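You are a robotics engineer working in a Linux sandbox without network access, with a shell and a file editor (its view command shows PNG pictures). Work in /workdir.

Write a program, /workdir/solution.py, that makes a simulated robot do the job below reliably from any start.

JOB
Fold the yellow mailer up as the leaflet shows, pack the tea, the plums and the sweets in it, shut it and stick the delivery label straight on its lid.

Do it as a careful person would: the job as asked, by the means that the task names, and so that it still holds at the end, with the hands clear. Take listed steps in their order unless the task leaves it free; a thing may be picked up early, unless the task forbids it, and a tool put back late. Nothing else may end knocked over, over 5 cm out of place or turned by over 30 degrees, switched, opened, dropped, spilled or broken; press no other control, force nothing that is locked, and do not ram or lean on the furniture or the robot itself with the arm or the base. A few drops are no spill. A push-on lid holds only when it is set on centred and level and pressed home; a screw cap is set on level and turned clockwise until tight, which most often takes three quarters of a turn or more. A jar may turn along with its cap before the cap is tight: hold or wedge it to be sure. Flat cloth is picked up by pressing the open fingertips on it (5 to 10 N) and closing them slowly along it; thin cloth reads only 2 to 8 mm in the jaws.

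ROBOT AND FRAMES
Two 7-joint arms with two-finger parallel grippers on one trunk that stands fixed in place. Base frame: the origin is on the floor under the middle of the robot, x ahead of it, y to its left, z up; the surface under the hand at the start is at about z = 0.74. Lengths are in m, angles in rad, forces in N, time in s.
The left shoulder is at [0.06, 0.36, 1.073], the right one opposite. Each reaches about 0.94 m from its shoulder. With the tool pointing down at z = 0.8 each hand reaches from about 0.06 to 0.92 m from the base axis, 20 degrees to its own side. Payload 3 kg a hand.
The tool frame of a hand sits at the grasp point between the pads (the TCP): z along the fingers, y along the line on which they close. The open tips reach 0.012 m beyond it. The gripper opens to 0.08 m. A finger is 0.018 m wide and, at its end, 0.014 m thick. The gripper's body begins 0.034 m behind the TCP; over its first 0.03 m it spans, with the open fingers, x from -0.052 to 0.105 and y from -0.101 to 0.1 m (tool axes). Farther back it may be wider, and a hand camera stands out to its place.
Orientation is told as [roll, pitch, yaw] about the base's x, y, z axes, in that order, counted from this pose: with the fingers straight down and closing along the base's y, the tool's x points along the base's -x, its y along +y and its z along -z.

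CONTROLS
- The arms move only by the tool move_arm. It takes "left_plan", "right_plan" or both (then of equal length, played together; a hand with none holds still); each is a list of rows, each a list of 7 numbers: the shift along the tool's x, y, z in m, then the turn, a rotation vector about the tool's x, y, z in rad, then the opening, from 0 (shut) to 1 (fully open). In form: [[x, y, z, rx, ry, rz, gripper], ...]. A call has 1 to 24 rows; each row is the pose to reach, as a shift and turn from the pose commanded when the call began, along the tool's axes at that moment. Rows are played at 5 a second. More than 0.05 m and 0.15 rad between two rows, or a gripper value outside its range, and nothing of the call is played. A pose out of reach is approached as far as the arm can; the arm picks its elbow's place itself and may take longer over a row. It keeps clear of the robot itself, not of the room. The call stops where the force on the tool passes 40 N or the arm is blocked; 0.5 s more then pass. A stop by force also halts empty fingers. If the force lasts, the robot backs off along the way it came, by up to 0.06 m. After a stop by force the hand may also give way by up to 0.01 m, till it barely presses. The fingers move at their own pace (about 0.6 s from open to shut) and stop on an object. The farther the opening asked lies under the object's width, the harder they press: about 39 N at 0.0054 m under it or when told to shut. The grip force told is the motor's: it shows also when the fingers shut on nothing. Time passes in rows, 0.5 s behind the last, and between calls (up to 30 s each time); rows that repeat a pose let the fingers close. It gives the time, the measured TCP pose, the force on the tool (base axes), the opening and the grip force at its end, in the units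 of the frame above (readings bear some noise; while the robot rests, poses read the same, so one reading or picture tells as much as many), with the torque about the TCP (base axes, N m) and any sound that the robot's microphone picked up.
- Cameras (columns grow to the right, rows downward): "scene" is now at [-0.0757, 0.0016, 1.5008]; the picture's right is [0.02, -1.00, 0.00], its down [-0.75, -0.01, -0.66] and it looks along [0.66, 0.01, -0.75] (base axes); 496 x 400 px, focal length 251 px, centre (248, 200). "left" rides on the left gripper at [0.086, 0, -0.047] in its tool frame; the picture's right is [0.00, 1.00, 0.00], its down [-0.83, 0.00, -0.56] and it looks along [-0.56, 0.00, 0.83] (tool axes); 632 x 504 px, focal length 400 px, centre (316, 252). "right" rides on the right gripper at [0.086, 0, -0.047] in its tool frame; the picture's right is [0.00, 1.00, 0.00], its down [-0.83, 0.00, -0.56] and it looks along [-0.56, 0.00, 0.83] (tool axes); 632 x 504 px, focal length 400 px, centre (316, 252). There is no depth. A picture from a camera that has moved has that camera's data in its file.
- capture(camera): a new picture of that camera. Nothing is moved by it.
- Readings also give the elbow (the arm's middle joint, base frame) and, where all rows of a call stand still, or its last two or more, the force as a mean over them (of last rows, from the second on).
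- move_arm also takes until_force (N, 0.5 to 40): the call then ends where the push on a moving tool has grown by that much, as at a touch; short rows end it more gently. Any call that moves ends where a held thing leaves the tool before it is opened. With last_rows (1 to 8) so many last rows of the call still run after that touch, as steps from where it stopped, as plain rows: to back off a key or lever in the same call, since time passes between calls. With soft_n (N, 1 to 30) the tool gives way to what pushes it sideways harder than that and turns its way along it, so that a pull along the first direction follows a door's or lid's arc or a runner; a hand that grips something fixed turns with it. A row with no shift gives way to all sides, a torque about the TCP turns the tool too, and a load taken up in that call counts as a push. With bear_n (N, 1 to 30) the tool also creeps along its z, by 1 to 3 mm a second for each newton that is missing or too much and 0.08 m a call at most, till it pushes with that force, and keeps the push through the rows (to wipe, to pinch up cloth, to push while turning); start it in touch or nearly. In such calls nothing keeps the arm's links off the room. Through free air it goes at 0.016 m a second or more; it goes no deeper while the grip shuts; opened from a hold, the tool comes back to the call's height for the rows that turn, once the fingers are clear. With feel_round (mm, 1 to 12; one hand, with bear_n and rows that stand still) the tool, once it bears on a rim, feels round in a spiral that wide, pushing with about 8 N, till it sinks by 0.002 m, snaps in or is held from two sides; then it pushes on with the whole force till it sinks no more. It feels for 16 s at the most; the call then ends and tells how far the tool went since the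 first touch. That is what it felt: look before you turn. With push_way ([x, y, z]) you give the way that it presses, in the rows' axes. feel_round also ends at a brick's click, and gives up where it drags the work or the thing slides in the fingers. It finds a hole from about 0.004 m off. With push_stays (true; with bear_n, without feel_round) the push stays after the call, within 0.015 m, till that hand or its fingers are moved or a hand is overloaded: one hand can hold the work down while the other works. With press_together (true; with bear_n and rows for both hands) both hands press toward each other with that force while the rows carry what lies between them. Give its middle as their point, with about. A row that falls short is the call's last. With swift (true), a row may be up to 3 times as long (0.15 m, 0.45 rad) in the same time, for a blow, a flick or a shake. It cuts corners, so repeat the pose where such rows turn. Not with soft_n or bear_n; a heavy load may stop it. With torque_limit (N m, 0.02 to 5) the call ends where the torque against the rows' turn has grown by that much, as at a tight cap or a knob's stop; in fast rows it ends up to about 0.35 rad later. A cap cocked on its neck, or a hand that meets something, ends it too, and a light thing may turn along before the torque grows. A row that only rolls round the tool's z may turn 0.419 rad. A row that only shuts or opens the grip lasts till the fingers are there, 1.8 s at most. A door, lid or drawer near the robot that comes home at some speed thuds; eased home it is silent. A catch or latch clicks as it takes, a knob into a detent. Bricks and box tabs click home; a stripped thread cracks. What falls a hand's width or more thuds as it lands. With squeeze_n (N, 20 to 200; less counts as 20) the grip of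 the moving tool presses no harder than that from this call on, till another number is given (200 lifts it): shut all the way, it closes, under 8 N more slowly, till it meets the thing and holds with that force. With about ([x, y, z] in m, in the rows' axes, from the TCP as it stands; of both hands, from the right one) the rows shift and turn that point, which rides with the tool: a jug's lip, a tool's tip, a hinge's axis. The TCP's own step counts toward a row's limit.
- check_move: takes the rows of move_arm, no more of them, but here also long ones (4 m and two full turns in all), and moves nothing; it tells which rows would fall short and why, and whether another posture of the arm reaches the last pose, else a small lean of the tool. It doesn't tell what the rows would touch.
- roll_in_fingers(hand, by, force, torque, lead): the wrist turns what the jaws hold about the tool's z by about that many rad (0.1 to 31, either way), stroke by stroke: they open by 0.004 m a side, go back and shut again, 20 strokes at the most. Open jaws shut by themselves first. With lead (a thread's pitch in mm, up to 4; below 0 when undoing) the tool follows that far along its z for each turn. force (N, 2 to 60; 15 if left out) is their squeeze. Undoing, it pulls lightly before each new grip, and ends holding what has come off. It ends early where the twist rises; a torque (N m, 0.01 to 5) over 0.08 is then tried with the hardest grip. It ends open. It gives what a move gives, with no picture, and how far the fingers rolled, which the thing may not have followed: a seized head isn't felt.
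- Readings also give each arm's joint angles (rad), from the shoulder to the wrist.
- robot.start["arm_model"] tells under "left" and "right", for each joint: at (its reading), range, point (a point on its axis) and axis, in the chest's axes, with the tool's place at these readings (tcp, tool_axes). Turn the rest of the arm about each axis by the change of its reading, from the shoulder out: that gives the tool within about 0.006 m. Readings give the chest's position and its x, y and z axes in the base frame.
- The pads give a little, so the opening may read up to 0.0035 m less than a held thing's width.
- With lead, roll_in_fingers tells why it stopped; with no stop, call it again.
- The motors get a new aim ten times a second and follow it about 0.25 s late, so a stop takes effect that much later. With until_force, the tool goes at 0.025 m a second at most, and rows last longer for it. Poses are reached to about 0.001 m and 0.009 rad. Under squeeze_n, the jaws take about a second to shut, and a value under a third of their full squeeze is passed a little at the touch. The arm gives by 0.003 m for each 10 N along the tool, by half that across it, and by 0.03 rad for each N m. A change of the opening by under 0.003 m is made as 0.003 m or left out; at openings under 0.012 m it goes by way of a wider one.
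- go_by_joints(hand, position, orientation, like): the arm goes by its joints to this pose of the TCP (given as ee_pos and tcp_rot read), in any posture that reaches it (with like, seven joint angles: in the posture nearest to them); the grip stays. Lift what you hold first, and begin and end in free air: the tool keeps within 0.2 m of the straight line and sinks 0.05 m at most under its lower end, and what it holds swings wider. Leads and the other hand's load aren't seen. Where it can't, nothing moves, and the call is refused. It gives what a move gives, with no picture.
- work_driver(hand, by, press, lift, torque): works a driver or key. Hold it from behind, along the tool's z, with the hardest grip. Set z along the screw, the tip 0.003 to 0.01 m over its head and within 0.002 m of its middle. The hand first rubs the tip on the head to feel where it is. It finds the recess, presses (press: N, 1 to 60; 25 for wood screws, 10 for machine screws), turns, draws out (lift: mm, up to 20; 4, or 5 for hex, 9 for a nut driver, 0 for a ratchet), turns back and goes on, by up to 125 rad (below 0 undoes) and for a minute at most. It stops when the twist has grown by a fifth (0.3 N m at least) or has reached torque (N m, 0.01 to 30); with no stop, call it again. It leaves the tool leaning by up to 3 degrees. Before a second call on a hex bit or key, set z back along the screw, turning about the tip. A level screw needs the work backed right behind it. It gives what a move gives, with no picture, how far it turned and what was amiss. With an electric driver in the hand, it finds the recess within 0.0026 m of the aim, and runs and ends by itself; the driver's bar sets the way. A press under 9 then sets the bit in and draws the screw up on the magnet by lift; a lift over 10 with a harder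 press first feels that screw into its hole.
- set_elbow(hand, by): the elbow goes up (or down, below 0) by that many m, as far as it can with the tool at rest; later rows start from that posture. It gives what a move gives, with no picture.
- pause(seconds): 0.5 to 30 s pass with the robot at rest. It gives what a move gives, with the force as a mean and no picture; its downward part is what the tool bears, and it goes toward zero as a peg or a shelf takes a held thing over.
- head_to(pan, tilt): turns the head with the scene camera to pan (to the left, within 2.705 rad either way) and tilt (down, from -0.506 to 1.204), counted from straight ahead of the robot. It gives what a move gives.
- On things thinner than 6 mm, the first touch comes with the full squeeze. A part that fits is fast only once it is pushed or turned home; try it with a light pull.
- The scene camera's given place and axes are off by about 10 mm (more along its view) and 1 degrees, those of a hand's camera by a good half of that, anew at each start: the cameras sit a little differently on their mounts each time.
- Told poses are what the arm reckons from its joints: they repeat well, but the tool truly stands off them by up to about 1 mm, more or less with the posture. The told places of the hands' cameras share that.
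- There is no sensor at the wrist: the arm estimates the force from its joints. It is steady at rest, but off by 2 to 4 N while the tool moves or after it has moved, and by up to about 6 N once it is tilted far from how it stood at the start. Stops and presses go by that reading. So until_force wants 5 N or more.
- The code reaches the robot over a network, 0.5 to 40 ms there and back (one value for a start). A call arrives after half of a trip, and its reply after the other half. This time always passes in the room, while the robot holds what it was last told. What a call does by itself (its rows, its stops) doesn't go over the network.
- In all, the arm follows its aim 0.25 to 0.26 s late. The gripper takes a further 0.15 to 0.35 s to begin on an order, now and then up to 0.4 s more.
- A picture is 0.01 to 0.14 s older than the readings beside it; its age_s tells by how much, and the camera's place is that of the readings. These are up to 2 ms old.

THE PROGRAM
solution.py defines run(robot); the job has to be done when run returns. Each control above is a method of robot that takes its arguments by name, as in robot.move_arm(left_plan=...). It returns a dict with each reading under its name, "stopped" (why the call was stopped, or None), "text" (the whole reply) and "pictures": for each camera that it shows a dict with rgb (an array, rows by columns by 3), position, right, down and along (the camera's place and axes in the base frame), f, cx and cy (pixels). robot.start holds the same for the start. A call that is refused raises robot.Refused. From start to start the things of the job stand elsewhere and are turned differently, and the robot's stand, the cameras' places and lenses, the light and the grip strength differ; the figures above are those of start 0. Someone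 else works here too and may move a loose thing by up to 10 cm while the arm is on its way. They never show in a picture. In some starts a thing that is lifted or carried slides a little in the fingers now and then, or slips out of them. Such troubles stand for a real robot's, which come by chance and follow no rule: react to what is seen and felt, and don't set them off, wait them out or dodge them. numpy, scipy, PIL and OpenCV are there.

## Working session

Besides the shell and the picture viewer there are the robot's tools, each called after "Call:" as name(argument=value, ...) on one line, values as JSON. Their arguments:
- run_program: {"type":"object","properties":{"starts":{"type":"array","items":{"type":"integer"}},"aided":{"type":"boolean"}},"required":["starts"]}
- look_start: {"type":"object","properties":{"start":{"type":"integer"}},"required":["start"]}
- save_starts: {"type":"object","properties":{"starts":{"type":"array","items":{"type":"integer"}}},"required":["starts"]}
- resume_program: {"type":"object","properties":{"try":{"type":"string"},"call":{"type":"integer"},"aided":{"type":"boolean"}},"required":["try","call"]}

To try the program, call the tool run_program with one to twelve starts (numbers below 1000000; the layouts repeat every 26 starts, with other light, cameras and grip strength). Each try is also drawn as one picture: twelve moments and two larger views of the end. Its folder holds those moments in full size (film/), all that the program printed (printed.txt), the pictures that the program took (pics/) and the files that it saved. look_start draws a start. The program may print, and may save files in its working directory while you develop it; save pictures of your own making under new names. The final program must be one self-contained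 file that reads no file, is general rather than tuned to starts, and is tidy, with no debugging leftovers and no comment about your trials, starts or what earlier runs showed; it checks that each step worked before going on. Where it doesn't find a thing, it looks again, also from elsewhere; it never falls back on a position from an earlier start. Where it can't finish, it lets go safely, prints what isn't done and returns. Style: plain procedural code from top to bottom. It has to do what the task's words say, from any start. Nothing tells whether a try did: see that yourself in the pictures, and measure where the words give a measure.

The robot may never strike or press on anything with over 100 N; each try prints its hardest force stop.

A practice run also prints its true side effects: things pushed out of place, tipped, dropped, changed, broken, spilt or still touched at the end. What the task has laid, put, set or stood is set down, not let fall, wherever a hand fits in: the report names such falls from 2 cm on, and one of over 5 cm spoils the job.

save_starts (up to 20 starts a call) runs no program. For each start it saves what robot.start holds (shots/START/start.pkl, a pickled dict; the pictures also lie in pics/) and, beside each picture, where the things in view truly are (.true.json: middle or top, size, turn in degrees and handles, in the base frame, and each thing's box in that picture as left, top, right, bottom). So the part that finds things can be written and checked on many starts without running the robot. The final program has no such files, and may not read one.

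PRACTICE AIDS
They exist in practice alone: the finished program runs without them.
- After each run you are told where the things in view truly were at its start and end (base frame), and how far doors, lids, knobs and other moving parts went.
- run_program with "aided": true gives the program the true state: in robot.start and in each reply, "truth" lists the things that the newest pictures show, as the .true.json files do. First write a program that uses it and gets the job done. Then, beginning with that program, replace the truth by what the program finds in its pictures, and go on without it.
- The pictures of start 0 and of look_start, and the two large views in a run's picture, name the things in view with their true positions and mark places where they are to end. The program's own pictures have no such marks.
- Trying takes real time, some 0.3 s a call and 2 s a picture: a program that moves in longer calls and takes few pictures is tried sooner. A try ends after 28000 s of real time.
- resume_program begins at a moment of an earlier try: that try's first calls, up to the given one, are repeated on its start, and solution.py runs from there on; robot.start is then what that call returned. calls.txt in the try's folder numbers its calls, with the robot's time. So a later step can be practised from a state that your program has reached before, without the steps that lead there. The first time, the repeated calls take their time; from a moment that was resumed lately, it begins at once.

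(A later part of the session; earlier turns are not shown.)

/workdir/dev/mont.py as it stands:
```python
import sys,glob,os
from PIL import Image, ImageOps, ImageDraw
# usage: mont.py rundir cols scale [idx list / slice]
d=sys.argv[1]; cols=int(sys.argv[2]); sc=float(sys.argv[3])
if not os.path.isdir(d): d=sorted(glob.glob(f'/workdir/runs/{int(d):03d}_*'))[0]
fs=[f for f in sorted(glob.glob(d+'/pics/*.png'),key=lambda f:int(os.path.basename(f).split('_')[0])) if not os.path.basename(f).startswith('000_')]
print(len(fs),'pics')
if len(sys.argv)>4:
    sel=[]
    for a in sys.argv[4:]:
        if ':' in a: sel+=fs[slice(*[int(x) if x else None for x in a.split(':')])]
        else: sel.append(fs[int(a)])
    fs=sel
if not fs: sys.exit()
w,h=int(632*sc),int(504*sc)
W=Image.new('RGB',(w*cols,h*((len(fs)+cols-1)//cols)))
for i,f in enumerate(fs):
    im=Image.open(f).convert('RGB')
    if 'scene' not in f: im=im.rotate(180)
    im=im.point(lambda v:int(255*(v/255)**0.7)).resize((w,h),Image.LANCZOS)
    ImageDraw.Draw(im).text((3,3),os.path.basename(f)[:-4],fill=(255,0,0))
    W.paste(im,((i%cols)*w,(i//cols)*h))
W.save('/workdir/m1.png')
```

```bash
cd /workdir; ls; ls dev dev/src
```

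```text
dev
m1.png
m2.png
pics
runs
shots
solution.py
start0
summ.py
dev:
clear.py
lib0.py
lib1.py
mont.py
rect.py
res.sh
src

dev/src:
a_core.py
b_model.py
c_fold.py
z_dev.py
```

```bash
cd /workdir/dev/src; cat a_core.py b_model.py z_dev.py
```

```text
"""Folds the yellow mailer, packs the three cartons in it, shuts it and labels it."""
import re

import cv2
import numpy as np
from scipy.optimize import least_squares
from scipy.spatial.transform import Rotation

DEG = np.pi / 180
TABLE = 0.74            # nominal height of the table top
TIP = 0.012             # the finger tips lie this far beyond the TCP
FULL = 0.08             # widest opening
UP = np.array([0.0, 0.0, 1.0])
TOOL_DOWN = np.diag([-1.0, 1.0, -1.0])
HAND = {1: 'right', -1: 'left'}     # a side is +1 (right) or -1 (left)

world = {}              # the robot, its last reading, the hands' aims and what is known of the scene


class Failed(Exception):
    """A step did not work."""


# ---------------------------------------------------------------- geometry

def vec(*values):
    return np.array(values, float)


def unit(v):
    return np.asarray(v, float) / np.linalg.norm(v)


def turned(rotvec):
    return Rotation.from_rotvec(rotvec).as_matrix()


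def turn_of(matrix):
    return Rotation.from_matrix(matrix).as_rotvec()


def about_z(angle):
    return turned([0, 0, angle])


def way(degrees):
    return vec(np.cos(degrees * DEG), np.sin(degrees * DEG))


def wrap(angle, period=2 * np.pi):
    return (angle + period / 2) % period - period / 2


def tool_axes(camera, lean=(0, 0)):
    """Axes of a hand that points down with its camera toward the bearing `camera`,
    its wrist then leant by `lean` degrees toward x and y."""
    x = vec(*way(camera), 0)
    upright = np.array([x, np.cross(-UP, x), -UP]).T
    return turned(vec(-lean[1], lean[0], 0) * DEG) @ upright


def in_base(point):
    """Base coordinates of a point of the mailer's frame."""
    x, y, yaw = world['mailer']
    return vec(x, y, world['table']) + about_z(yaw) @ np.asarray(point, float)


def in_mailer(point):
    x, y, yaw = world['mailer']
    return about_z(-yaw) @ (np.asarray(point, float) - vec(x, y, world['table']))


def pose_at(side, point, axes, width, spot=(0, 0, TIP)):
    """The pose that puts `spot` of the tool on `point` of the mailer's frame.
    All is given as for the right hand and is mirrored for the left."""
    mirror = vec(side, 1, 1)
    position = (np.asarray(point, float) - axes @ np.asarray(spot, float)) * mirror
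    axes = axes * mirror[:, None] * vec(1, side, 1)
    return in_base(position), about_z(world['mailer'][2]) @ axes, width


def spot_now(side, spot=(0, 0, TIP)):
    """Where `spot` of the tool stands in the mailer's frame, mirrored as in pose_at."""
    position, axes, _ = measured(side)
    return in_mailer(position + axes @ (vec(*spot) * vec(1, side, 1))) * vec(side, 1, 1)


def shifted(pose, shift=(0, 0, 0), width=None):
    return pose[0] + np.asarray(shift, float), pose[1], pose[2] if width is None else width


# ---------------------------------------------------------------- motion

def reading(side, name):
    return world['reading'][HAND[side] + '_' + name]


def measured(side):
    axes = Rotation.from_euler('xyz', reading(side, 'tcp_rot')).as_matrix() @ TOOL_DOWN
    return np.array(reading(side, 'ee_pos')), axes, reading(side, 'opening')


def aim(side):
    return world['aim'][side]


def resync(side):
    """Takes the measured pose as the commanded one; true in free air and after a stop."""
    world['aim'][side] = measured(side)[:2] + (aim(side)[2],)


def split(start, path, step, turn, ease):
    """Cuts a path of poses into rows; with `ease` the last rows grow shorter."""
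    rows = []
    for index, end in enumerate(path):
        shift, rotvec = end[0] - start[0], turn_of(end[1] @ start[1].T)
        count = max(np.linalg.norm(shift) / step, np.linalg.norm(rotvec) / turn)
        parts = list(np.arange(1, max(1, np.ceil(count - 1e-6)) + 1))
        if ease and index == len(path) - 1 and np.linalg.norm(shift) / len(parts) > 0.012:
            parts[-1:] = [parts[-1] - 0.45, parts[-1] - 0.13, parts[-1]]
        for part in np.array(parts) / parts[-1]:
            rows.append((start[0] + shift * part, turned(rotvec * part) @ start[1], end[2]))
        start = end
    return rows


def plan_rows(start, rows):
    return [[float(v) for v in (*(start[1].T @ (position - start[0])), *turn_of(start[1].T @ axes),
                                np.clip(width / FULL, 0, 1))] for position, axes, width in rows]


def note_reply(reply):
    world['reading'] = reply
    world['heard'] += str(reply.get('heard') or '')


def move_both(paths, step=0.045, turn=0.14, ease=True, **options):
    """Moves the hands along their paths. Returns why they stopped, or None."""
    rows = {side: split(aim(side), path, step, turn, ease) for side, path in paths.items()}
    count = max(len(r) for r in rows.values())
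    rows = {side: r + r[-1:] * (count - len(r)) for side, r in rows.items()}
    done = 0
    while done < count:
        batch = {side: r[done:done + 24] for side, r in rows.items()}
        plans = {HAND[side] + '_plan': plan_rows(aim(side), r) for side, r in batch.items()}
        note_reply(world['robot'].move_arm(**plans, **options))
        stop = world['reading']['stopped']
        for side, r in batch.items():
            world['aim'][side] = r[-1]
        if stop:
            for side in paths:
                resync(side)
            row = re.search(r'row (\d+)', stop)
            if 'left the tool' not in stop or not row:
                return stop
            done += int(row.group(1))
            rest = {side: r[min(done, count - 1):] for side, r in rows.items()}
            return move_both(rest, step * 1.2, turn, False, **options)
        for side in paths:
            if np.linalg.norm(measured(side)[0] - aim(side)[0]) > 0.025:
                resync(side)
                return 'the %s hand fell short' % HAND[side]
        done += 24
    return None


def move(side, *path, **options):
    """Moves one hand along a path on which nothing should stop it."""
    stop = move_both({side: path}, **options)
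    if stop:
        raise Failed(stop)


def feel(side, pose, force=6, step=0.0008):
    """Creeps toward a pose and tells whether the hand met something."""
    return move_both({side: [pose]}, step=step, ease=False, until_force=force) is not None


def set_width(side, width, **options):
    move(side, shifted(aim(side), width=width), **options)


def wait(seconds):
    note_reply(world['robot'].pause(seconds=seconds))


def bear_down(side, force, rows=8):
    """Presses straight down and keeps the push while the other hand works."""
    push = [float(v) for v in aim(side)[1].T @ -UP]
    stop = move_both({side: [aim(side)] * rows}, bear_n=force, push_way=push, push_stays=True)
    resync(side)
    if stop:
        raise Failed(stop)


def lift_off(side, height=0.03):
    """Takes a pressing hand up into free air."""
    resync(side)
    move_both({side: [shifted(aim(side), UP * 0.012), shifted(aim(side), UP * height)]}, step=0.012)
    resync(side)


# ---------------------------------------------------------------- the mailer
# Its frame: origin under the middle of the base, x along the length to the right, y toward the lid.
# A panel is (parent, a point on its crease, the way it extends, outline on the flat blank).

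HALF_CARD = 0.0015


def strip(half_width, y0, y1):
    return [(-half_width, y0), (half_width, y0), (half_width, y1), (-half_width, y1)]


def both_halves(points):
    return points + [(-x, y) for x, y in points[::-1]]


def mailer_panels():
    corner = [(0.0605 + 0.022 * np.cos(a), 0.263 + 0.022 * np.sin(a)) for a in np.linspace(0, np.pi / 2, 5)]
    ear = [(0.095, 0.061), (0.144, 0.061), (0.1475, 0.065), (0.1475, 0.1005), (0.1235, 0.1145), (0.095, 0.1165)]
    wing = [(0.0875, 0.121), (0.0985, 0.123), (0.1095, 0.130), (0.1215, 0.143), (0.139, 0.169),
            (0.139, 0.206), (0.0875, 0.224)]
    inner = [(0.166, 0.055), (0.2245, 0.052), (0.2245, 0.042), (0.2275, 0.040), (0.2275, 0.021), (0.2245, 0.019)]
    panels = {
        'base': (None, (0, 0), (0, 0), strip(0.098, -0.058, 0.058)),
        'front': ('base', (0, -0.058), (0, -1),
                  both_halves([(0.095, -0.058), (0.095, -0.119), (0.010, -0.119), (0.006, -0.110)])),
        'back': ('base', (0, 0.058), (0, 1), strip(0.095, 0.058, 0.118)),
        'lid': ('back', (0, 0.118), (0, 1), strip(0.0875, 0.118, 0.230)),
        'tuck': ('lid', (0, 0.230), (0, 1), both_halves([(0.0825, 0.230)] + corner)),
    }
    for side in HAND:
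        for name, parent, crease, outline in [
                ('front ear', 'front', 0.095, [(x, -y) for x, y in ear]),
                ('back ear', 'back', 0.095, ear),
                ('wing', 'lid', 0.0875, wing),
                ('outer', 'base', 0.098, [(0.098, -0.059), (0.159, -0.059), (0.159, 0.059), (0.098, 0.059)]),
                ('top', ('outer', side), 0.159, [(0.159, -0.057), (0.166, -0.055), (0.166, 0.055), (0.159, 0.057)]),
                ('inner', ('top', side), 0.166, inner + [(x, -y) for x, y in inner[::-1]])]:
            panels[name, side] = (parent, (side * crease, 0), (side, 0), [(side * x, y) for x, y in outline])
    return panels


PANELS = mailer_panels()


def panel_places(angles):
    """For each panel the turn and shift that take it from the flat blank to its folded place."""
    places = {'base': (np.eye(3), np.zeros(3))}
    for name, (parent, crease, outward, _) in PANELS.items():
        if parent:
            fold = turned(vec(outward[1], -outward[0], 0) * angles.get(name, 0) * DEG)
            hinge = vec(*crease, HALF_CARD)
            axes, shift = places[parent]
            places[name] = axes @ fold, shift + axes @ (hinge - fold @ hinge)
    return places


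# ---------------------------------------------------------------- dev harness
import builtins, os
np.set_printoptions(precision=4, suppress=True, linewidth=200)
SHORT = {'front wall': 'front', 'back wall': 'back', 'lid': 'lid', 'tuck flap': 'tuck'}
for _s, _h in HAND.items():
    for _a, _b in [('front ear', 'front ear'), ('back ear', 'back ear'), ('lid wing', 'wing'), ('outer wall', 'outer'), ('wall top', 'top'), ('inner wall', 'inner')]:
        SHORT[_h + ' ' + _a] = (_b, _s)
TRUE = {}
def log(*a):
    with open('log.txt', 'a') as f: builtins.print(*a, file=f)
def nm(k): return k if isinstance(k, str) else 'LR'[k[1] > 0] + ''.join(w[0] if ' ' in k[0] else w[:3] for w in k[0].split())
def take_truth(r):
    out = []
    for t in r.get('truth', []):
        n = t['name'].replace('yellow mailer ', '')
        TRUE[SHORT.get(n, n)] = t
        if 'now' in t and abs(t['now']) > 1.5: out.append(f"{nm(SHORT.get(n, n))}={t['now']:.0f}")
        if n == 'yellow mailer': out.insert(0, f"M{t['centre']}y{t['yaw']:.0f}t{t['tilt']}")
    return ' '.join(out)
def note(tag, side=None, cam=None):
    r = world['reading']
    fs = ' '.join(f"{HAND[s][0]}F{np.round(about_z(-world['mailer'][2]) @ reading(s, 'force')).astype(int).tolist()}w{reading(s, 'opening') * 1000:.0f}" for s in (-1, 1))
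    pic = world['robot'].capture(camera=cam or 'scene')
    log(f"t{r['t']:.0f} c{CALLS[0]} {tag}: {take_truth(pic)} | {fs} {world['heard']}"); world['heard'] = ''
def true_frame():
    take_truth(world['robot'].capture(camera='scene'))
    t = TRUE['yellow mailer']; world['mailer'] = vec(t['centre'][0], t['centre'][1], t['yaw'] * DEG)
CALLS = [0]
class Counting:
    def __init__(self, robot): self.r = robot; self.start = robot.start; self.Refused = robot.Refused
    def __getattr__(self, n):
        f = getattr(self.r, n)
        def g(**k):
            CALLS[0] += 1; r = f(**k)
            if r.get('stopped') and 'until_force' not in k: log('   STOP', CALLS[0], r['stopped'][:150])
            return r
        return g
def dev_init(robot, call=0):
    CALLS[0] = call
    world.update(robot=Counting(robot), reading=robot.start, heard='', table=TABLE, aim={})
    for s in HAND:
        p, R, w = measured(s); world['aim'][s] = (p, R, w if w > 0.011 else 0)
    take_truth(robot.start)
```

```bash
cd /workdir/dev/src; cat c_fold.py; cat ../clear.py; cat ../res.sh
```

```text
# ---------------------------------------------------------------- folding
# Poses are written for the right hand on the right half and mirrored by `side`.

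def rest_pose(side):
    return pose_at(side, (0.24, -0.04, 0.16), tool_axes(-90), 0.05)


def press_card(side, point, axes, width=FULL):
    """Pins the card to the table with both finger tips."""
    x, y = point
    move(side, pose_at(side, (x, y, 0.10), axes, width), pose_at(side, (x, y, 0.025), axes, width))
    resync(side)
    move(side, pose_at(side, (x, y, 0.010), axes, width), step=0.006)
    bear_down(side, 25)


def press_flap(side):
    press_card(side, (0.18, 0), tool_axes(0, (18, 0)))


def pinch_front_wall(side, angle):
    """Holds the mailer by its front wall, which then stands at `angle`."""
    axes = turned(vec(90 - angle, 0, 0) * DEG) @ tool_axes(0, (15, 0))
    grip = vec(0.06, -0.058, HALF_CARD) + 0.036 * vec(0, -way(angle)[0], way(angle)[1])
    move(side, pose_at(side, grip - axes[:, 2] * 0.08, axes, 0.06), pose_at(side, grip - axes[:, 2] * 0.035, axes, 0.06))
    resync(side)
    move(side, pose_at(side, grip, axes, 0.06), step=0.01)
    set_width(side, 0, squeeze_n=60)


def let_go(side, width=0.04, height=0.06):
    set_width(side, width)
    move(side, shifted(aim(side), -aim(side)[1][:, 2] * height), step=0.02)
    resync(side)


def prise_up(side, hinge, outward, reach, axes, spot, angle, squeeze):
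    """Raises a flat panel by its cut edge: a finger pad presses on the edge and carries it round the crease."""
    hinge, outward = vec(*hinge, 0), vec(*outward, 0)

    def at(distance, height):
        return pose_at(side, hinge + outward * distance + UP * height, axes, FULL, spot)

    move(side, at(reach + 0.009, 0.09), at(reach + 0.009, 0.02))
    resync(side)
    move(side, at(reach + 0.009, 0.004), step=0.006)
    if not feel(side, at(reach + 0.009, -0.006)):
        raise Failed('the table was not felt')
    floor = spot_now(side, spot)[2] + 0.0008
    move(side, at(reach + 0.009, floor))
    if not feel(side, at(reach - 0.010, floor), force=5, step=0.001):
        raise Failed('the edge of the card was not felt')
    radius = (spot_now(side, spot) - hinge) @ outward - squeeze
    log('prise', round(floor, 4), round(radius + squeeze - reach, 4))
    rise = np.concatenate([[0, 0, 0.002, 0.004, 0.006], np.arange(0.009, radius * angle * DEG, 0.005)]) / radius
    move(side, *[at(radius * np.cos(a) + 0.002 * np.sin(a), floor * np.cos(a) + radius * np.sin(a)) for a in rise], ease=False)
    note('prised', side)
    back = np.linspace(rise[-1], 0.3 * rise[-1], 6)
    move(side, *[at((radius + gap) * np.cos(a) + 0.002 * np.sin(a), radius * np.sin(a)) for a, gap in zip(back, np.linspace(0.002, 0.025, 6))])
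    resync(side)


def prise_front_wall():
    press_card(-1, (0.02, 0.04), tool_axes(-90, (0, 30)))
    prise_up(1, (0.05, -0.058), (0, -1), 0.061, tool_axes(0, (0, -3)), (0, FULL / 2, TIP), 65, 0.0035)
    move(1, shifted(aim(1), UP * 0.09))
    note('front prised', 1)


def prise_back_wall():
    lift_off(-1)
    press_card(-1, (0.0, 0.01), tool_axes(-90))
    move(1, pose_at(1, (0.2, -0.06, 0.11), tool_axes(0, (15, 0)), FULL), pose_at(1, (0.2, 0.17, 0.11), tool_axes(0, (15, 0)), FULL))
    prise_up(1, (0.114, 0.058), (0, 1), 0.161, tool_axes(0, (10, 3)), (0.009, -FULL / 2, TIP), 45, 0.002)
    move(1, shifted(aim(1), about_z(world['mailer'][2]) @ vec(0.07, 0, 0.03)))
    note('back prised', 1)


def wall_push(angle, radius, grab):
    """Place of a pad's tip that pushes a wall up to `angle`, as distance outward from the crease and height.
    The wall's edge sits `grab` above the tip."""
    if angle <= 90:
        return radius * way(angle) + vec(HALF_CARD, 0) * way(angle)[1] + vec(0, HALF_CARD - grab)
    return (radius - grab) * way(angle) + HALF_CARD * way(angle - 90) + vec(0, HALF_CARD)


def overfold_front_wall(start):
    axes, width = tool_axes(0), 0.05

    def at(angle, gap=0.0):
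        out, height = wall_push(angle, 0.059, 0.010)
        return pose_at(1, (0.035, -0.058 - out - gap, height), axes, width, (0, width / 2, TIP))

    move(1, pose_at(1, (0.2, -0.1, 0.11), axes, width), shifted(at(start, 0.015), UP * 0.07), at(start, 0.015))
    resync(1)
    move(1, at(start, 0.004), *[at(a) for a in np.linspace(start, 138, 20)], step=0.006)
    note('front over', 1)
    wait(6)
    move(1, *[at(a) for a in np.linspace(130, 70, 7)], at(60, 0.015), shifted(at(60, 0.015), UP * 0.07), step=0.02)
    note('front rest', 1)


def overfold_back_wall(start):
    width = 0.06

    def at(angle, gap=0.0):
        out, height = wall_push(angle, 0.159, 0.014)
        axes = tool_axes(0, (np.interp(angle, [20, 60], [20, 33]), 0))
        return pose_at(1, (0.113, 0.058 + out + gap, height), axes, width, (0.009, -width / 2, TIP))

    out = about_z(world['mailer'][2]) @ vec(0.07, 0, 0)
    move(1, pose_at(1, (0.2, -0.06, 0.12), tool_axes(0, (15, 0)), width), shifted(at(start, 0.02), out + UP * 0.03), at(start, 0.02))
    resync(1)
    move(1, at(start, 0.004), *[at(a) for a in np.linspace(start, 134, 34)], step=0.01)
    note('back over', 1)
    wait(6)
    move(1, *[at(a) for a in np.linspace(128, 60, 9)], at(52, 0.02), shifted(at(52, 0.02), out), step=0.03)
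    note('back rest', 1)


def ear_place(end, wall, ear, radius, height):
    """Point on an ear's outer face at `height` along the wall, and that face's outward normal; end is -1 at the front."""
    up = vec(0, end * way(wall)[0], way(wall)[1])
    inward = vec(0, -end * way(wall)[1], way(wall)[0])
    along = vec(way(ear)[0], 0, 0) + inward * way(ear)[1]
    normal = vec(way(ear)[1], 0, 0) - inward * way(ear)[0]
    return vec(0.095, end * 0.058, HALF_CARD) + up * height + along * radius + normal * HALF_CARD, normal


def ear_stroke(side, end, rest):
    """Poses that sweep an ear round to its wall, which gives way a little as it is pushed.
    At the back the hand swings round with the ear, so that its body keeps clear of the lid."""
    stroke = []
    knots = [-20, 10, 50, 70, 90, 110, 140, 170]
    for ear in [-20] + list(range(0, 171, 10)):
        wall = rest + np.interp(ear, [-20, 20, 90, 150, 170], [0, 10, 0, -10, -12])
        point, normal = ear_place(end, wall, ear, np.interp(ear, [0, 90, 150], [0.040, 0.034, 0.036]), 0.038)
        point[2] = 0.033
        camera, lean, width = -90, (0, 0), 0
        if end > 0:
            camera = np.interp(ear, knots, [-10, -10, -35, -48, -62, -75, -90, -90])
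            lean = (np.interp(ear, knots, [38, 36, 34, 26, 16, 8, 0, 0]), np.interp(ear, knots, [-6, 0, 0, 0, -2, -3, -8, -13]))
            width = np.interp(ear, knots, [0.08, 0.08, 0.07, 0.05, 0.04, 0.04, 0.04, 0.04])
        axes = tool_axes(camera, lean)
        facing = np.clip(3 * axes.T @ -unit(normal * vec(1, 1, 0)), -1, 1)
        spot = (0.009 * facing[0], -width / 2 if end > 0 else 0.014 * facing[1], TIP)
        stroke.append((pose_at(side, point, axes, width, spot), wall, ear))
    return stroke


def fold_ear(side, end, rest):
    path = [pose for pose, _, _ in ear_stroke(side, end, rest)]
    out = about_z(world['mailer'][2]) @ vec(side * 0.06, 0, 0)
    move(side, shifted(path[0], out + UP * 0.06), shifted(path[0], out * (end > 0) + UP * 0.02), path[0])
    resync(side)
    move(side, *path[:10], step=0.01)
    note('ear half', side)
    move(side, *path[10:], step=0.01)
    note('ear over', side)
    wait(5)
    move(side, *path[-2:7:-1], shifted(path[8], out / 3 + UP * 0.02), shifted(path[8], out + UP * 0.07), step=0.02)
    note('ear rest', side)


def flap_pose(side, x, z, lean, width, back=0.0, y=-0.008):
    """The outer finger's pad, `back` from its tip, at (x, z); the fingers close across the side wall."""
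    return pose_at(side, (x, y, z), tool_axes(-90, (lean, 0)), width, (0, -width / 2, TIP - back))


def carry_pose(side, outer, width):
    """The grip on the inner wall while the outer wall stands at `outer` degrees."""
    inner = 70 + outer / 2
    x, z = (vec(0.098, HALF_CARD) + 0.061 * way(outer) + 0.007 * way((outer + inner) / 2) + 0.034 * way(inner))
    return pose_at(side, (x, -0.008, z), tool_axes(-90, (90 - inner, 0)), width)


def raise_side_wall(side):
    prise_up(side, (0.1655, -0.008), (1, 0), 0.059, tool_axes(-90, (3, 0)), (0, -FULL / 2, TIP), 72, 0.0035)
    move(side, flap_pose(side, 0.235, 0.025, 20, FULL), carry_pose(side, 0, FULL), step=0.01)
    set_width(side, 0, squeeze_n=30)
    note('flap pinched', side)
    move(side, *[carry_pose(side, a, 0) for a in range(0, 91, 5)], step=0.008)
    note('flap up', side)
    wait(3)
    move(side, *[carry_pose(side, a, 0) for a in range(80, 44, -10)], step=0.015)
    let_go(side, 0.03, 0.05)
    note('flap rest', side)


def ear_hold_pose(side, height, width, x=0.098):
    """A hand lying nearly level, the sides of its finger tips on the top edges of both ears."""
    return pose_at(side, (x, 0, height), tool_axes(180, (78, 0)), width, (-0.009, 0, 0.003))


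def draw_walls_upright(side):
    """Bears on the two ears of one side and shuts the fingers, which draws the front and back walls upright."""
    move(side, pose_at(side, (0.22, -0.03, 0.13), tool_axes(-90, (40, 0)), FULL), ear_hold_pose(side, 0.10, FULL, 0.2),
         ear_hold_pose(side, 0.075, FULL, 0.15))
    resync(side)
    move(side, ear_hold_pose(side, 0.074, FULL), step=0.015)
    note('B hover', side)
    if not feel(side, ear_hold_pose(side, 0.052, FULL), force=6, step=0.001):
        raise Failed('the ears were not felt')
    top = spot_now(side, (-0.009, 0, 0.003))[2]
    log('ear top', round(top, 4))
    note('B touch', side)
    for width in (0.07, 0.06, 0.05, 0.04, 0.032, 0.026):
        pose = ear_hold_pose(side, np.interp(width, [0.03, 0.05, 0.08], [0.058, top - 0.002, top]) - 0.005, width)
        move(side, pose, pose)
        note('B %d' % (width * 1000), side)
    bear_down(side, 22)
    note('B hold', side)


def roll_side_wall(side):
    def corner(outer):
        x, z = vec(0.0995, HALF_CARD) + 0.063 * way(outer)
        return flap_pose(side, x, z, 40, 0.06, 0.012)

    move(side, flap_pose(side, 0.19, 0.10, 40, 0.06, 0.008), flap_pose(side, 0.165, 0.045, 40, 0.06, 0.008), step=0.03)
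    resync(side)
    note('corner', side)
    move(side, *[corner(a) for a in (45, 55, 65, 75, 83, 89)], step=0.008)
    note('outer up', side)
    move(side, *[flap_pose(side, 0.1, 0.064, 40, 0.045, 0.012)] * 3, flap_pose(side, 0.1, 0.064, 20, 0.04, 0.012),
         flap_pose(side, 0.1, 0.064, 0, 0.04, 0.014), step=0.005, turn=0.07)
    note('t0', side)
    move(side, flap_pose(side, 0.1, 0.039, 0, 0.034), flap_pose(side, 0.1, 0.030, 0, 0.025), step=0.004)
    note('z30', side)
    move(side, flap_pose(side, 0.102, 0.026, 0, 0.018), flap_pose(side, 0.105, 0.024, 0, 0.018),
         flap_pose(side, 0.105, 0.018, 0, 0.018), step=0.0015)
    note('palm', side)
    move(side, flap_pose(side, 0.114, 0.018, 0, 0.018), step=0.001)
    note('out', side)
    move(side, flap_pose(side, 0.114, 0.007, 0, 0.018), step=0.001)
    note('down', side)
    move(side, flap_pose(side, 0.104, 0.02, 0, 0.018), flap_pose(side, 0.104, 0.03, 0, 0.024), flap_pose(side, 0.107, 0.09, 0, 0.024), step=0.01)
    note('rolled', side)


# offline clearance: exec the sources, sample hand + card surfaces
import numpy as np
from scipy.spatial import cKDTree
import cv2
G={}
for f in ['a_core','b_model','c_fold','z_dev']: exec(open(f'/workdir/dev/src/{f}.py').read(),G)
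globals().update({k:v for k,v in G.items() if not k.startswith('__')})
world.update(mailer=vec(0,0,0),table=0.0)
def boxpts(x,y,z,d=0.004):
    ax=[np.linspace(a,b,max(2,int(abs(b-a)/d)+2)) for a,b in (x,y,z)]
    g=np.stack(np.meshgrid(*ax,indexing='ij'),-1); m=np.zeros(g.shape[:3],bool); m[[0,-1]]=m[:,[0,-1]]=m[:,:,[0,-1]]=True
    return g[m]
def cyl(r,z0,z1,d=0.005):
    a=np.arange(0,2*np.pi,d/r); return np.array([(r*np.cos(t),r*np.sin(t),z) for t in a for z in np.arange(z0,z1,d)])
body=boxpts((-0.03,0.03),(-0.102,0.102),(-0.11,-0.034)); body[:,0]*=np.interp(body[:,2],[-0.075,-0.034],[1,0.75])
cube=boxpts((-0.014,0.014),(-0.014,0.014),(-0.014,0.014))@turned([0,-34*DEG,0]).T+[0.091,0,-0.054]
stalk=np.array([vec(0.085,0,-0.066)+t*vec(-0.058,0,-0.028) for t in np.linspace(0,1,15)])
FIX={'body':body,'block':boxpts((-0.052,-0.03),(-0.018,0.018),(-0.081,-0.045)),'cam':np.vstack([cube,stalk]),'wrist':cyl(0.047,-0.26,-0.11)}
def hand_pts(pose):
    p,R,w=pose; parts=dict(FIX)
    f=boxpts((-0.009,0.009),(0,0.014),(-0.034,0.012),0.003); f[:,1]+=np.interp(f[:,2],[-0.03,-0.006],[0.012,0])+w/2
    parts['f+']=f; parts['f-']=f*[1,-1,1]
    return {k:v@R.T+p for k,v in parts.items()}
_flat={}
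for n,(par,c,o,poly) in PANELS.items():
    P=np.array(poly); lo,hi=P.min(0),P.max(0)
    g=np.stack(np.meshgrid(np.arange(lo[0],hi[0],0.003),np.arange(lo[1],hi[1],0.003)),-1).reshape(-1,2)
    g=[q for q in g if cv2.pointPolygonTest((P*1000).astype(np.float32),tuple(map(float,q*1000)),False)>=0]
    e=[a+(b-a)*t for a,b in zip(P,np.roll(P,-1,0)) for t in np.linspace(0,1,int(np.linalg.norm(b-a)/0.002)+2)]
    q=np.array(g+e); _flat[n]=np.c_[q,np.full(len(q),0.0015)]
def card_pts(A): return {n:_flat[n]@R.T+t for n,(R,t) in panel_places(A).items()}
def report(pose,A,other=None,lim=0.010,skip=()):
    H=hand_pts(pose); C=card_pts(A); out=[]
    if other is not None: C.update({'O'+k:v for k,v in hand_pts(other).items()})
    T={n:cKDTree(v) for n,v in C.items()}
    for k,v in H.items():
        if v[:,2].min()<lim and k[0]!='f': out.append(f'{k}/table {v[:,2].min()*1000:.0f}')
        for n,t in T.items():
            d=t.query(v,distance_upper_bound=lim+0.002)[0].min()-0.0015
            if d<lim and (k[0],n) not in skip: out.append(f'{k}/{nm(n)} {d*1000:.0f}')
    return '; '.join(out)
#!/bin/bash
cd /workdir; d=$(ls -d runs/* | sort -t/ -k2 -n | tail -1); echo $d; cat $d/log.txt | cut -c1-260; cat $d/printed.txt | tail -4
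[ -n "$1" ] && python3 dev/mont.py $d "$@"
```

View /workdir/start0/pics/000_scene.png

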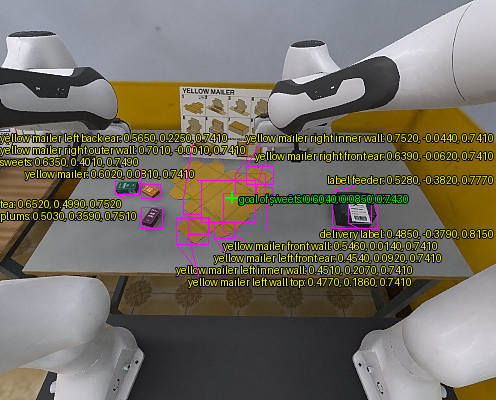

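```bash
cd /workdir; ls runs; cat dev/lib1.py | head -120; cat dev/mont.py; ls runs/$(ls runs | tail -4 | head -1)
```

```text
003_start6
004_start7
005_start7
006_start7
007_start7
008_start7
009_start7
009_start9
010_start7
011_start7
012_start7
013_start7
014_start7
015_start7
016_start7
017_start7
018_start7
019_start7
020_start7
021_start7
022_start7
023_start7
024_start7
025_start7
026_start7
027_start33
027_start59
027_start7
import numpy as np, cv2, time
from scipy.spatial.transform import Rotation as Rot
R0=np.diag([-1.,1.,-1.])
S={}
np.set_printoptions(precision=4,suppress=True,linewidth=200)
def rpy2R(r): return Rot.from_euler('xyz',r).as_matrix()@R0
def R2rpy(R): return Rot.from_matrix(R@R0.T).as_euler('xyz')
def unit(v): v=np.array(v,float); return v/np.linalg.norm(v)
def rotv(v): return Rot.from_rotvec(np.array(v,float)).as_matrix()
def Rz(a): return rotv([0,0,a])
D=np.pi/180
def meas(h):
    r=S['r']; return np.array(r[h+'_ee_pos']),rpy2R(r[h+'_tcp_rot'])
def init(robot):
    S['robot']=robot; S['r']=robot.start; S['g']={h:min(1,robot.start[h+'_opening']/0.08) for h in ('left','right')}
    S['g']={h:(0. if g<0.1 else g) for h,g in S['g'].items()}
    S['cmd']={h:meas(h) for h in ('left','right')}; S['T']={}
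def densify(h,way,step,rstep):
    p0,Ra=S['cmd'][h]; g0=S['g'][h]; out=[]
    for w in way:
        p,R=np.array(w[0],float),w[1]; g=w[2] if len(w)>2 and w[2] is not None else g0
        rv=Rot.from_matrix(R@Ra.T).as_rotvec()
        n=int(max(1,np.ceil(np.linalg.norm(p-p0)/step),np.ceil(np.linalg.norm(rv)/rstep)))
        out.append((p0,Ra,p,rv,g,n)); p0,Ra,g0=p,R,g
    return out
def play(ways,step=0.045,rstep=0.13,**kw):
    segs={h:densify(h,w,step,rstep) for h,w in ways.items()}
    m=len(next(iter(segs.values()))); pts={h:[] for h in ways}
    for k in range(m):
        n=max(s[k][5] for s in segs.values())
        for h,s in segs.items():
            p0,Ra,p,rv,g,_=s[k]
            pts[h]+=[(p0+(p-p0)*i/n,rotv(rv*i/n)@Ra,g) for i in range(1,n+1)]
    N=len(pts[h])
    for a in range(0,N,24):
        plans={}
        for h in ways:
            p0,Ra=S['cmd'][h]
            plans[h+'_plan']=[[float(x) for x in list(Ra.T@(p-p0))+list(Rot.from_matrix(Ra.T@R).as_rotvec())+[g]] for p,R,g in pts[h][a:a+24]]
        r=S['robot'].move_arm(**plans,**kw); S['r']=r
        for h in ways:
            p,R,g=pts[h][a:a+24][-1]; S['g'][h]=g; pm,Rm=meas(h)
            if r['stopped'] or 'bear_n' in kw or 'soft_n' in kw or np.linalg.norm(pm-p)>0.02:
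                if not r['stopped'] and not kw: print('SHORT',h,p,pm,[l for l in r['text'].split('\n') if 'short' in l]); raise SystemExit
                S['cmd'][h]=(pm,Rm if np.linalg.norm(Rot.from_matrix(Rm@R.T).as_rotvec())>0.03 else R)
            else: S['cmd'][h]=(p,R)
        if r['stopped']:
            if 'until_force' not in kw: print('STOPPED',r['stopped'])
            return r
    return r
def move(h,p,R=None,g=None,**kw):
    return play({h:[(p,S['cmd'][h][1] if R is None else R,g)]},**kw)
def rel(h,d,g=None,**kw): return move(h,S['cmd'][h][0]+np.array(d),None,g,**kw)
def grip(h,g,**kw): return move(h,S['cmd'][h][0],None,g,**kw)
def show(h,tag=''):
    r=S['r']; print(f"t{r['t']:.1f}",tag,h[0],'cmd',S['cmd'][h][0],'meas',np.array(r[h+'_ee_pos']),'F',r[h+'_force'],'op',r[h+'_opening'],r['stopped'] or '',[ (k,v) for k,v in r.items() if 'sound' in k or 'heard' in k])
def cam_pose(c,look,up):
    along=unit(np.array(look)-c); down=-(np.array(up)-along*(along@np.array(up))); down=unit(down); right=np.cross(down,along)
    Ct=np.array([[0,1,0],[-0.8263,0,-0.5632],[-0.5632,0,0.8263]]).T
    R=np.array([right,down,along]).T@Ct.T
    return c-R@np.array([0.086,0,-0.047]),R
def snap(cam='scene',tag=''):
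    r=S['robot'].capture(camera=cam); out=[]
    for t in r.get('truth',[]):
        n=t['name'].replace('yellow mailer ','')
        S['T'][n]=t
        if 'now' in t and abs(t['now'])>0.5: out.append(f"{n}={t['now']}")
        if n=='yellow mailer': out.append(f"M{t['centre']} y{t['yaw']} t{t['tilt']}")
    print('  snap',cam,tag,'; '.join(out)); return r
def frame(c,yaw):
    S['o']=np.array([c[0],c[1],0.74]); S['yaw']=yaw
def W(x,y=None,z=None):
    v=np.array(x,float) if y is None else np.array([x,y,z],float)
    return S['o']+Rz(S['yaw'])@v
def V(x,y=None,z=None):
    v=np.array(x,float) if y is None else np.array([x,y,z],float)
    return Rz(S['yaw'])@v
def tool(zdir,xdir):
    z=unit(V(zdir)); x=V(xdir); x=unit(x-z*(z@x)); return np.array([x,np.cross(z,x),z]).T
import builtins
def print(*a,**k):
    with open('log.txt','a') as f: builtins.print(*a,file=f,**k)
import sys,glob,os
from PIL import Image, ImageOps, ImageDraw
# usage: mont.py rundir cols scale [idx list / slice]
d=sys.argv[1]; cols=int(sys.argv[2]); sc=float(sys.argv[3])
if not os.path.isdir(d): d=sorted(glob.glob(f'/workdir/runs/{int(d):03d}_*'))[0]
fs=[f for f in sorted(glob.glob(d+'/pics/*.png'),key=lambda f:int(os.path.basename(f).split('_')[0])) if not os.path.basename(f).startswith('000_')]
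print(len(fs),'pics')
if len(sys.argv)>4:
    sel=[]
    for a in sys.argv[4:]:
        if ':' in a: sel+=fs[slice(*[int(x) if x else None for x in a.split(':')])]
        else: sel.append(fs[int(a)])
    fs=sel
if not fs: sys.exit()
w,h=int(632*sc),int(504*sc)
W=Image.new('RGB',(w*cols,h*((len(fs)+cols-1)//cols)))
for i,f in enumerate(fs):
    im=Image.open(f).convert('RGB')
    if 'scene' not in f: im=im.rotate(180)
    im=im.point(lambda v:int(255*(v/255)**0.7)).resize((w,h),Image.LANCZOS)
    ImageDraw.Draw(im).text((3,3),os.path.basename(f)[:-4],fill=(255,0,0))
    W.paste(im,((i%cols)*w,(i//cols)*h))
W.save('/workdir/m1.png')
calls.txt
film
film.png
log.txt
pics
printed.txt
solution.py
```

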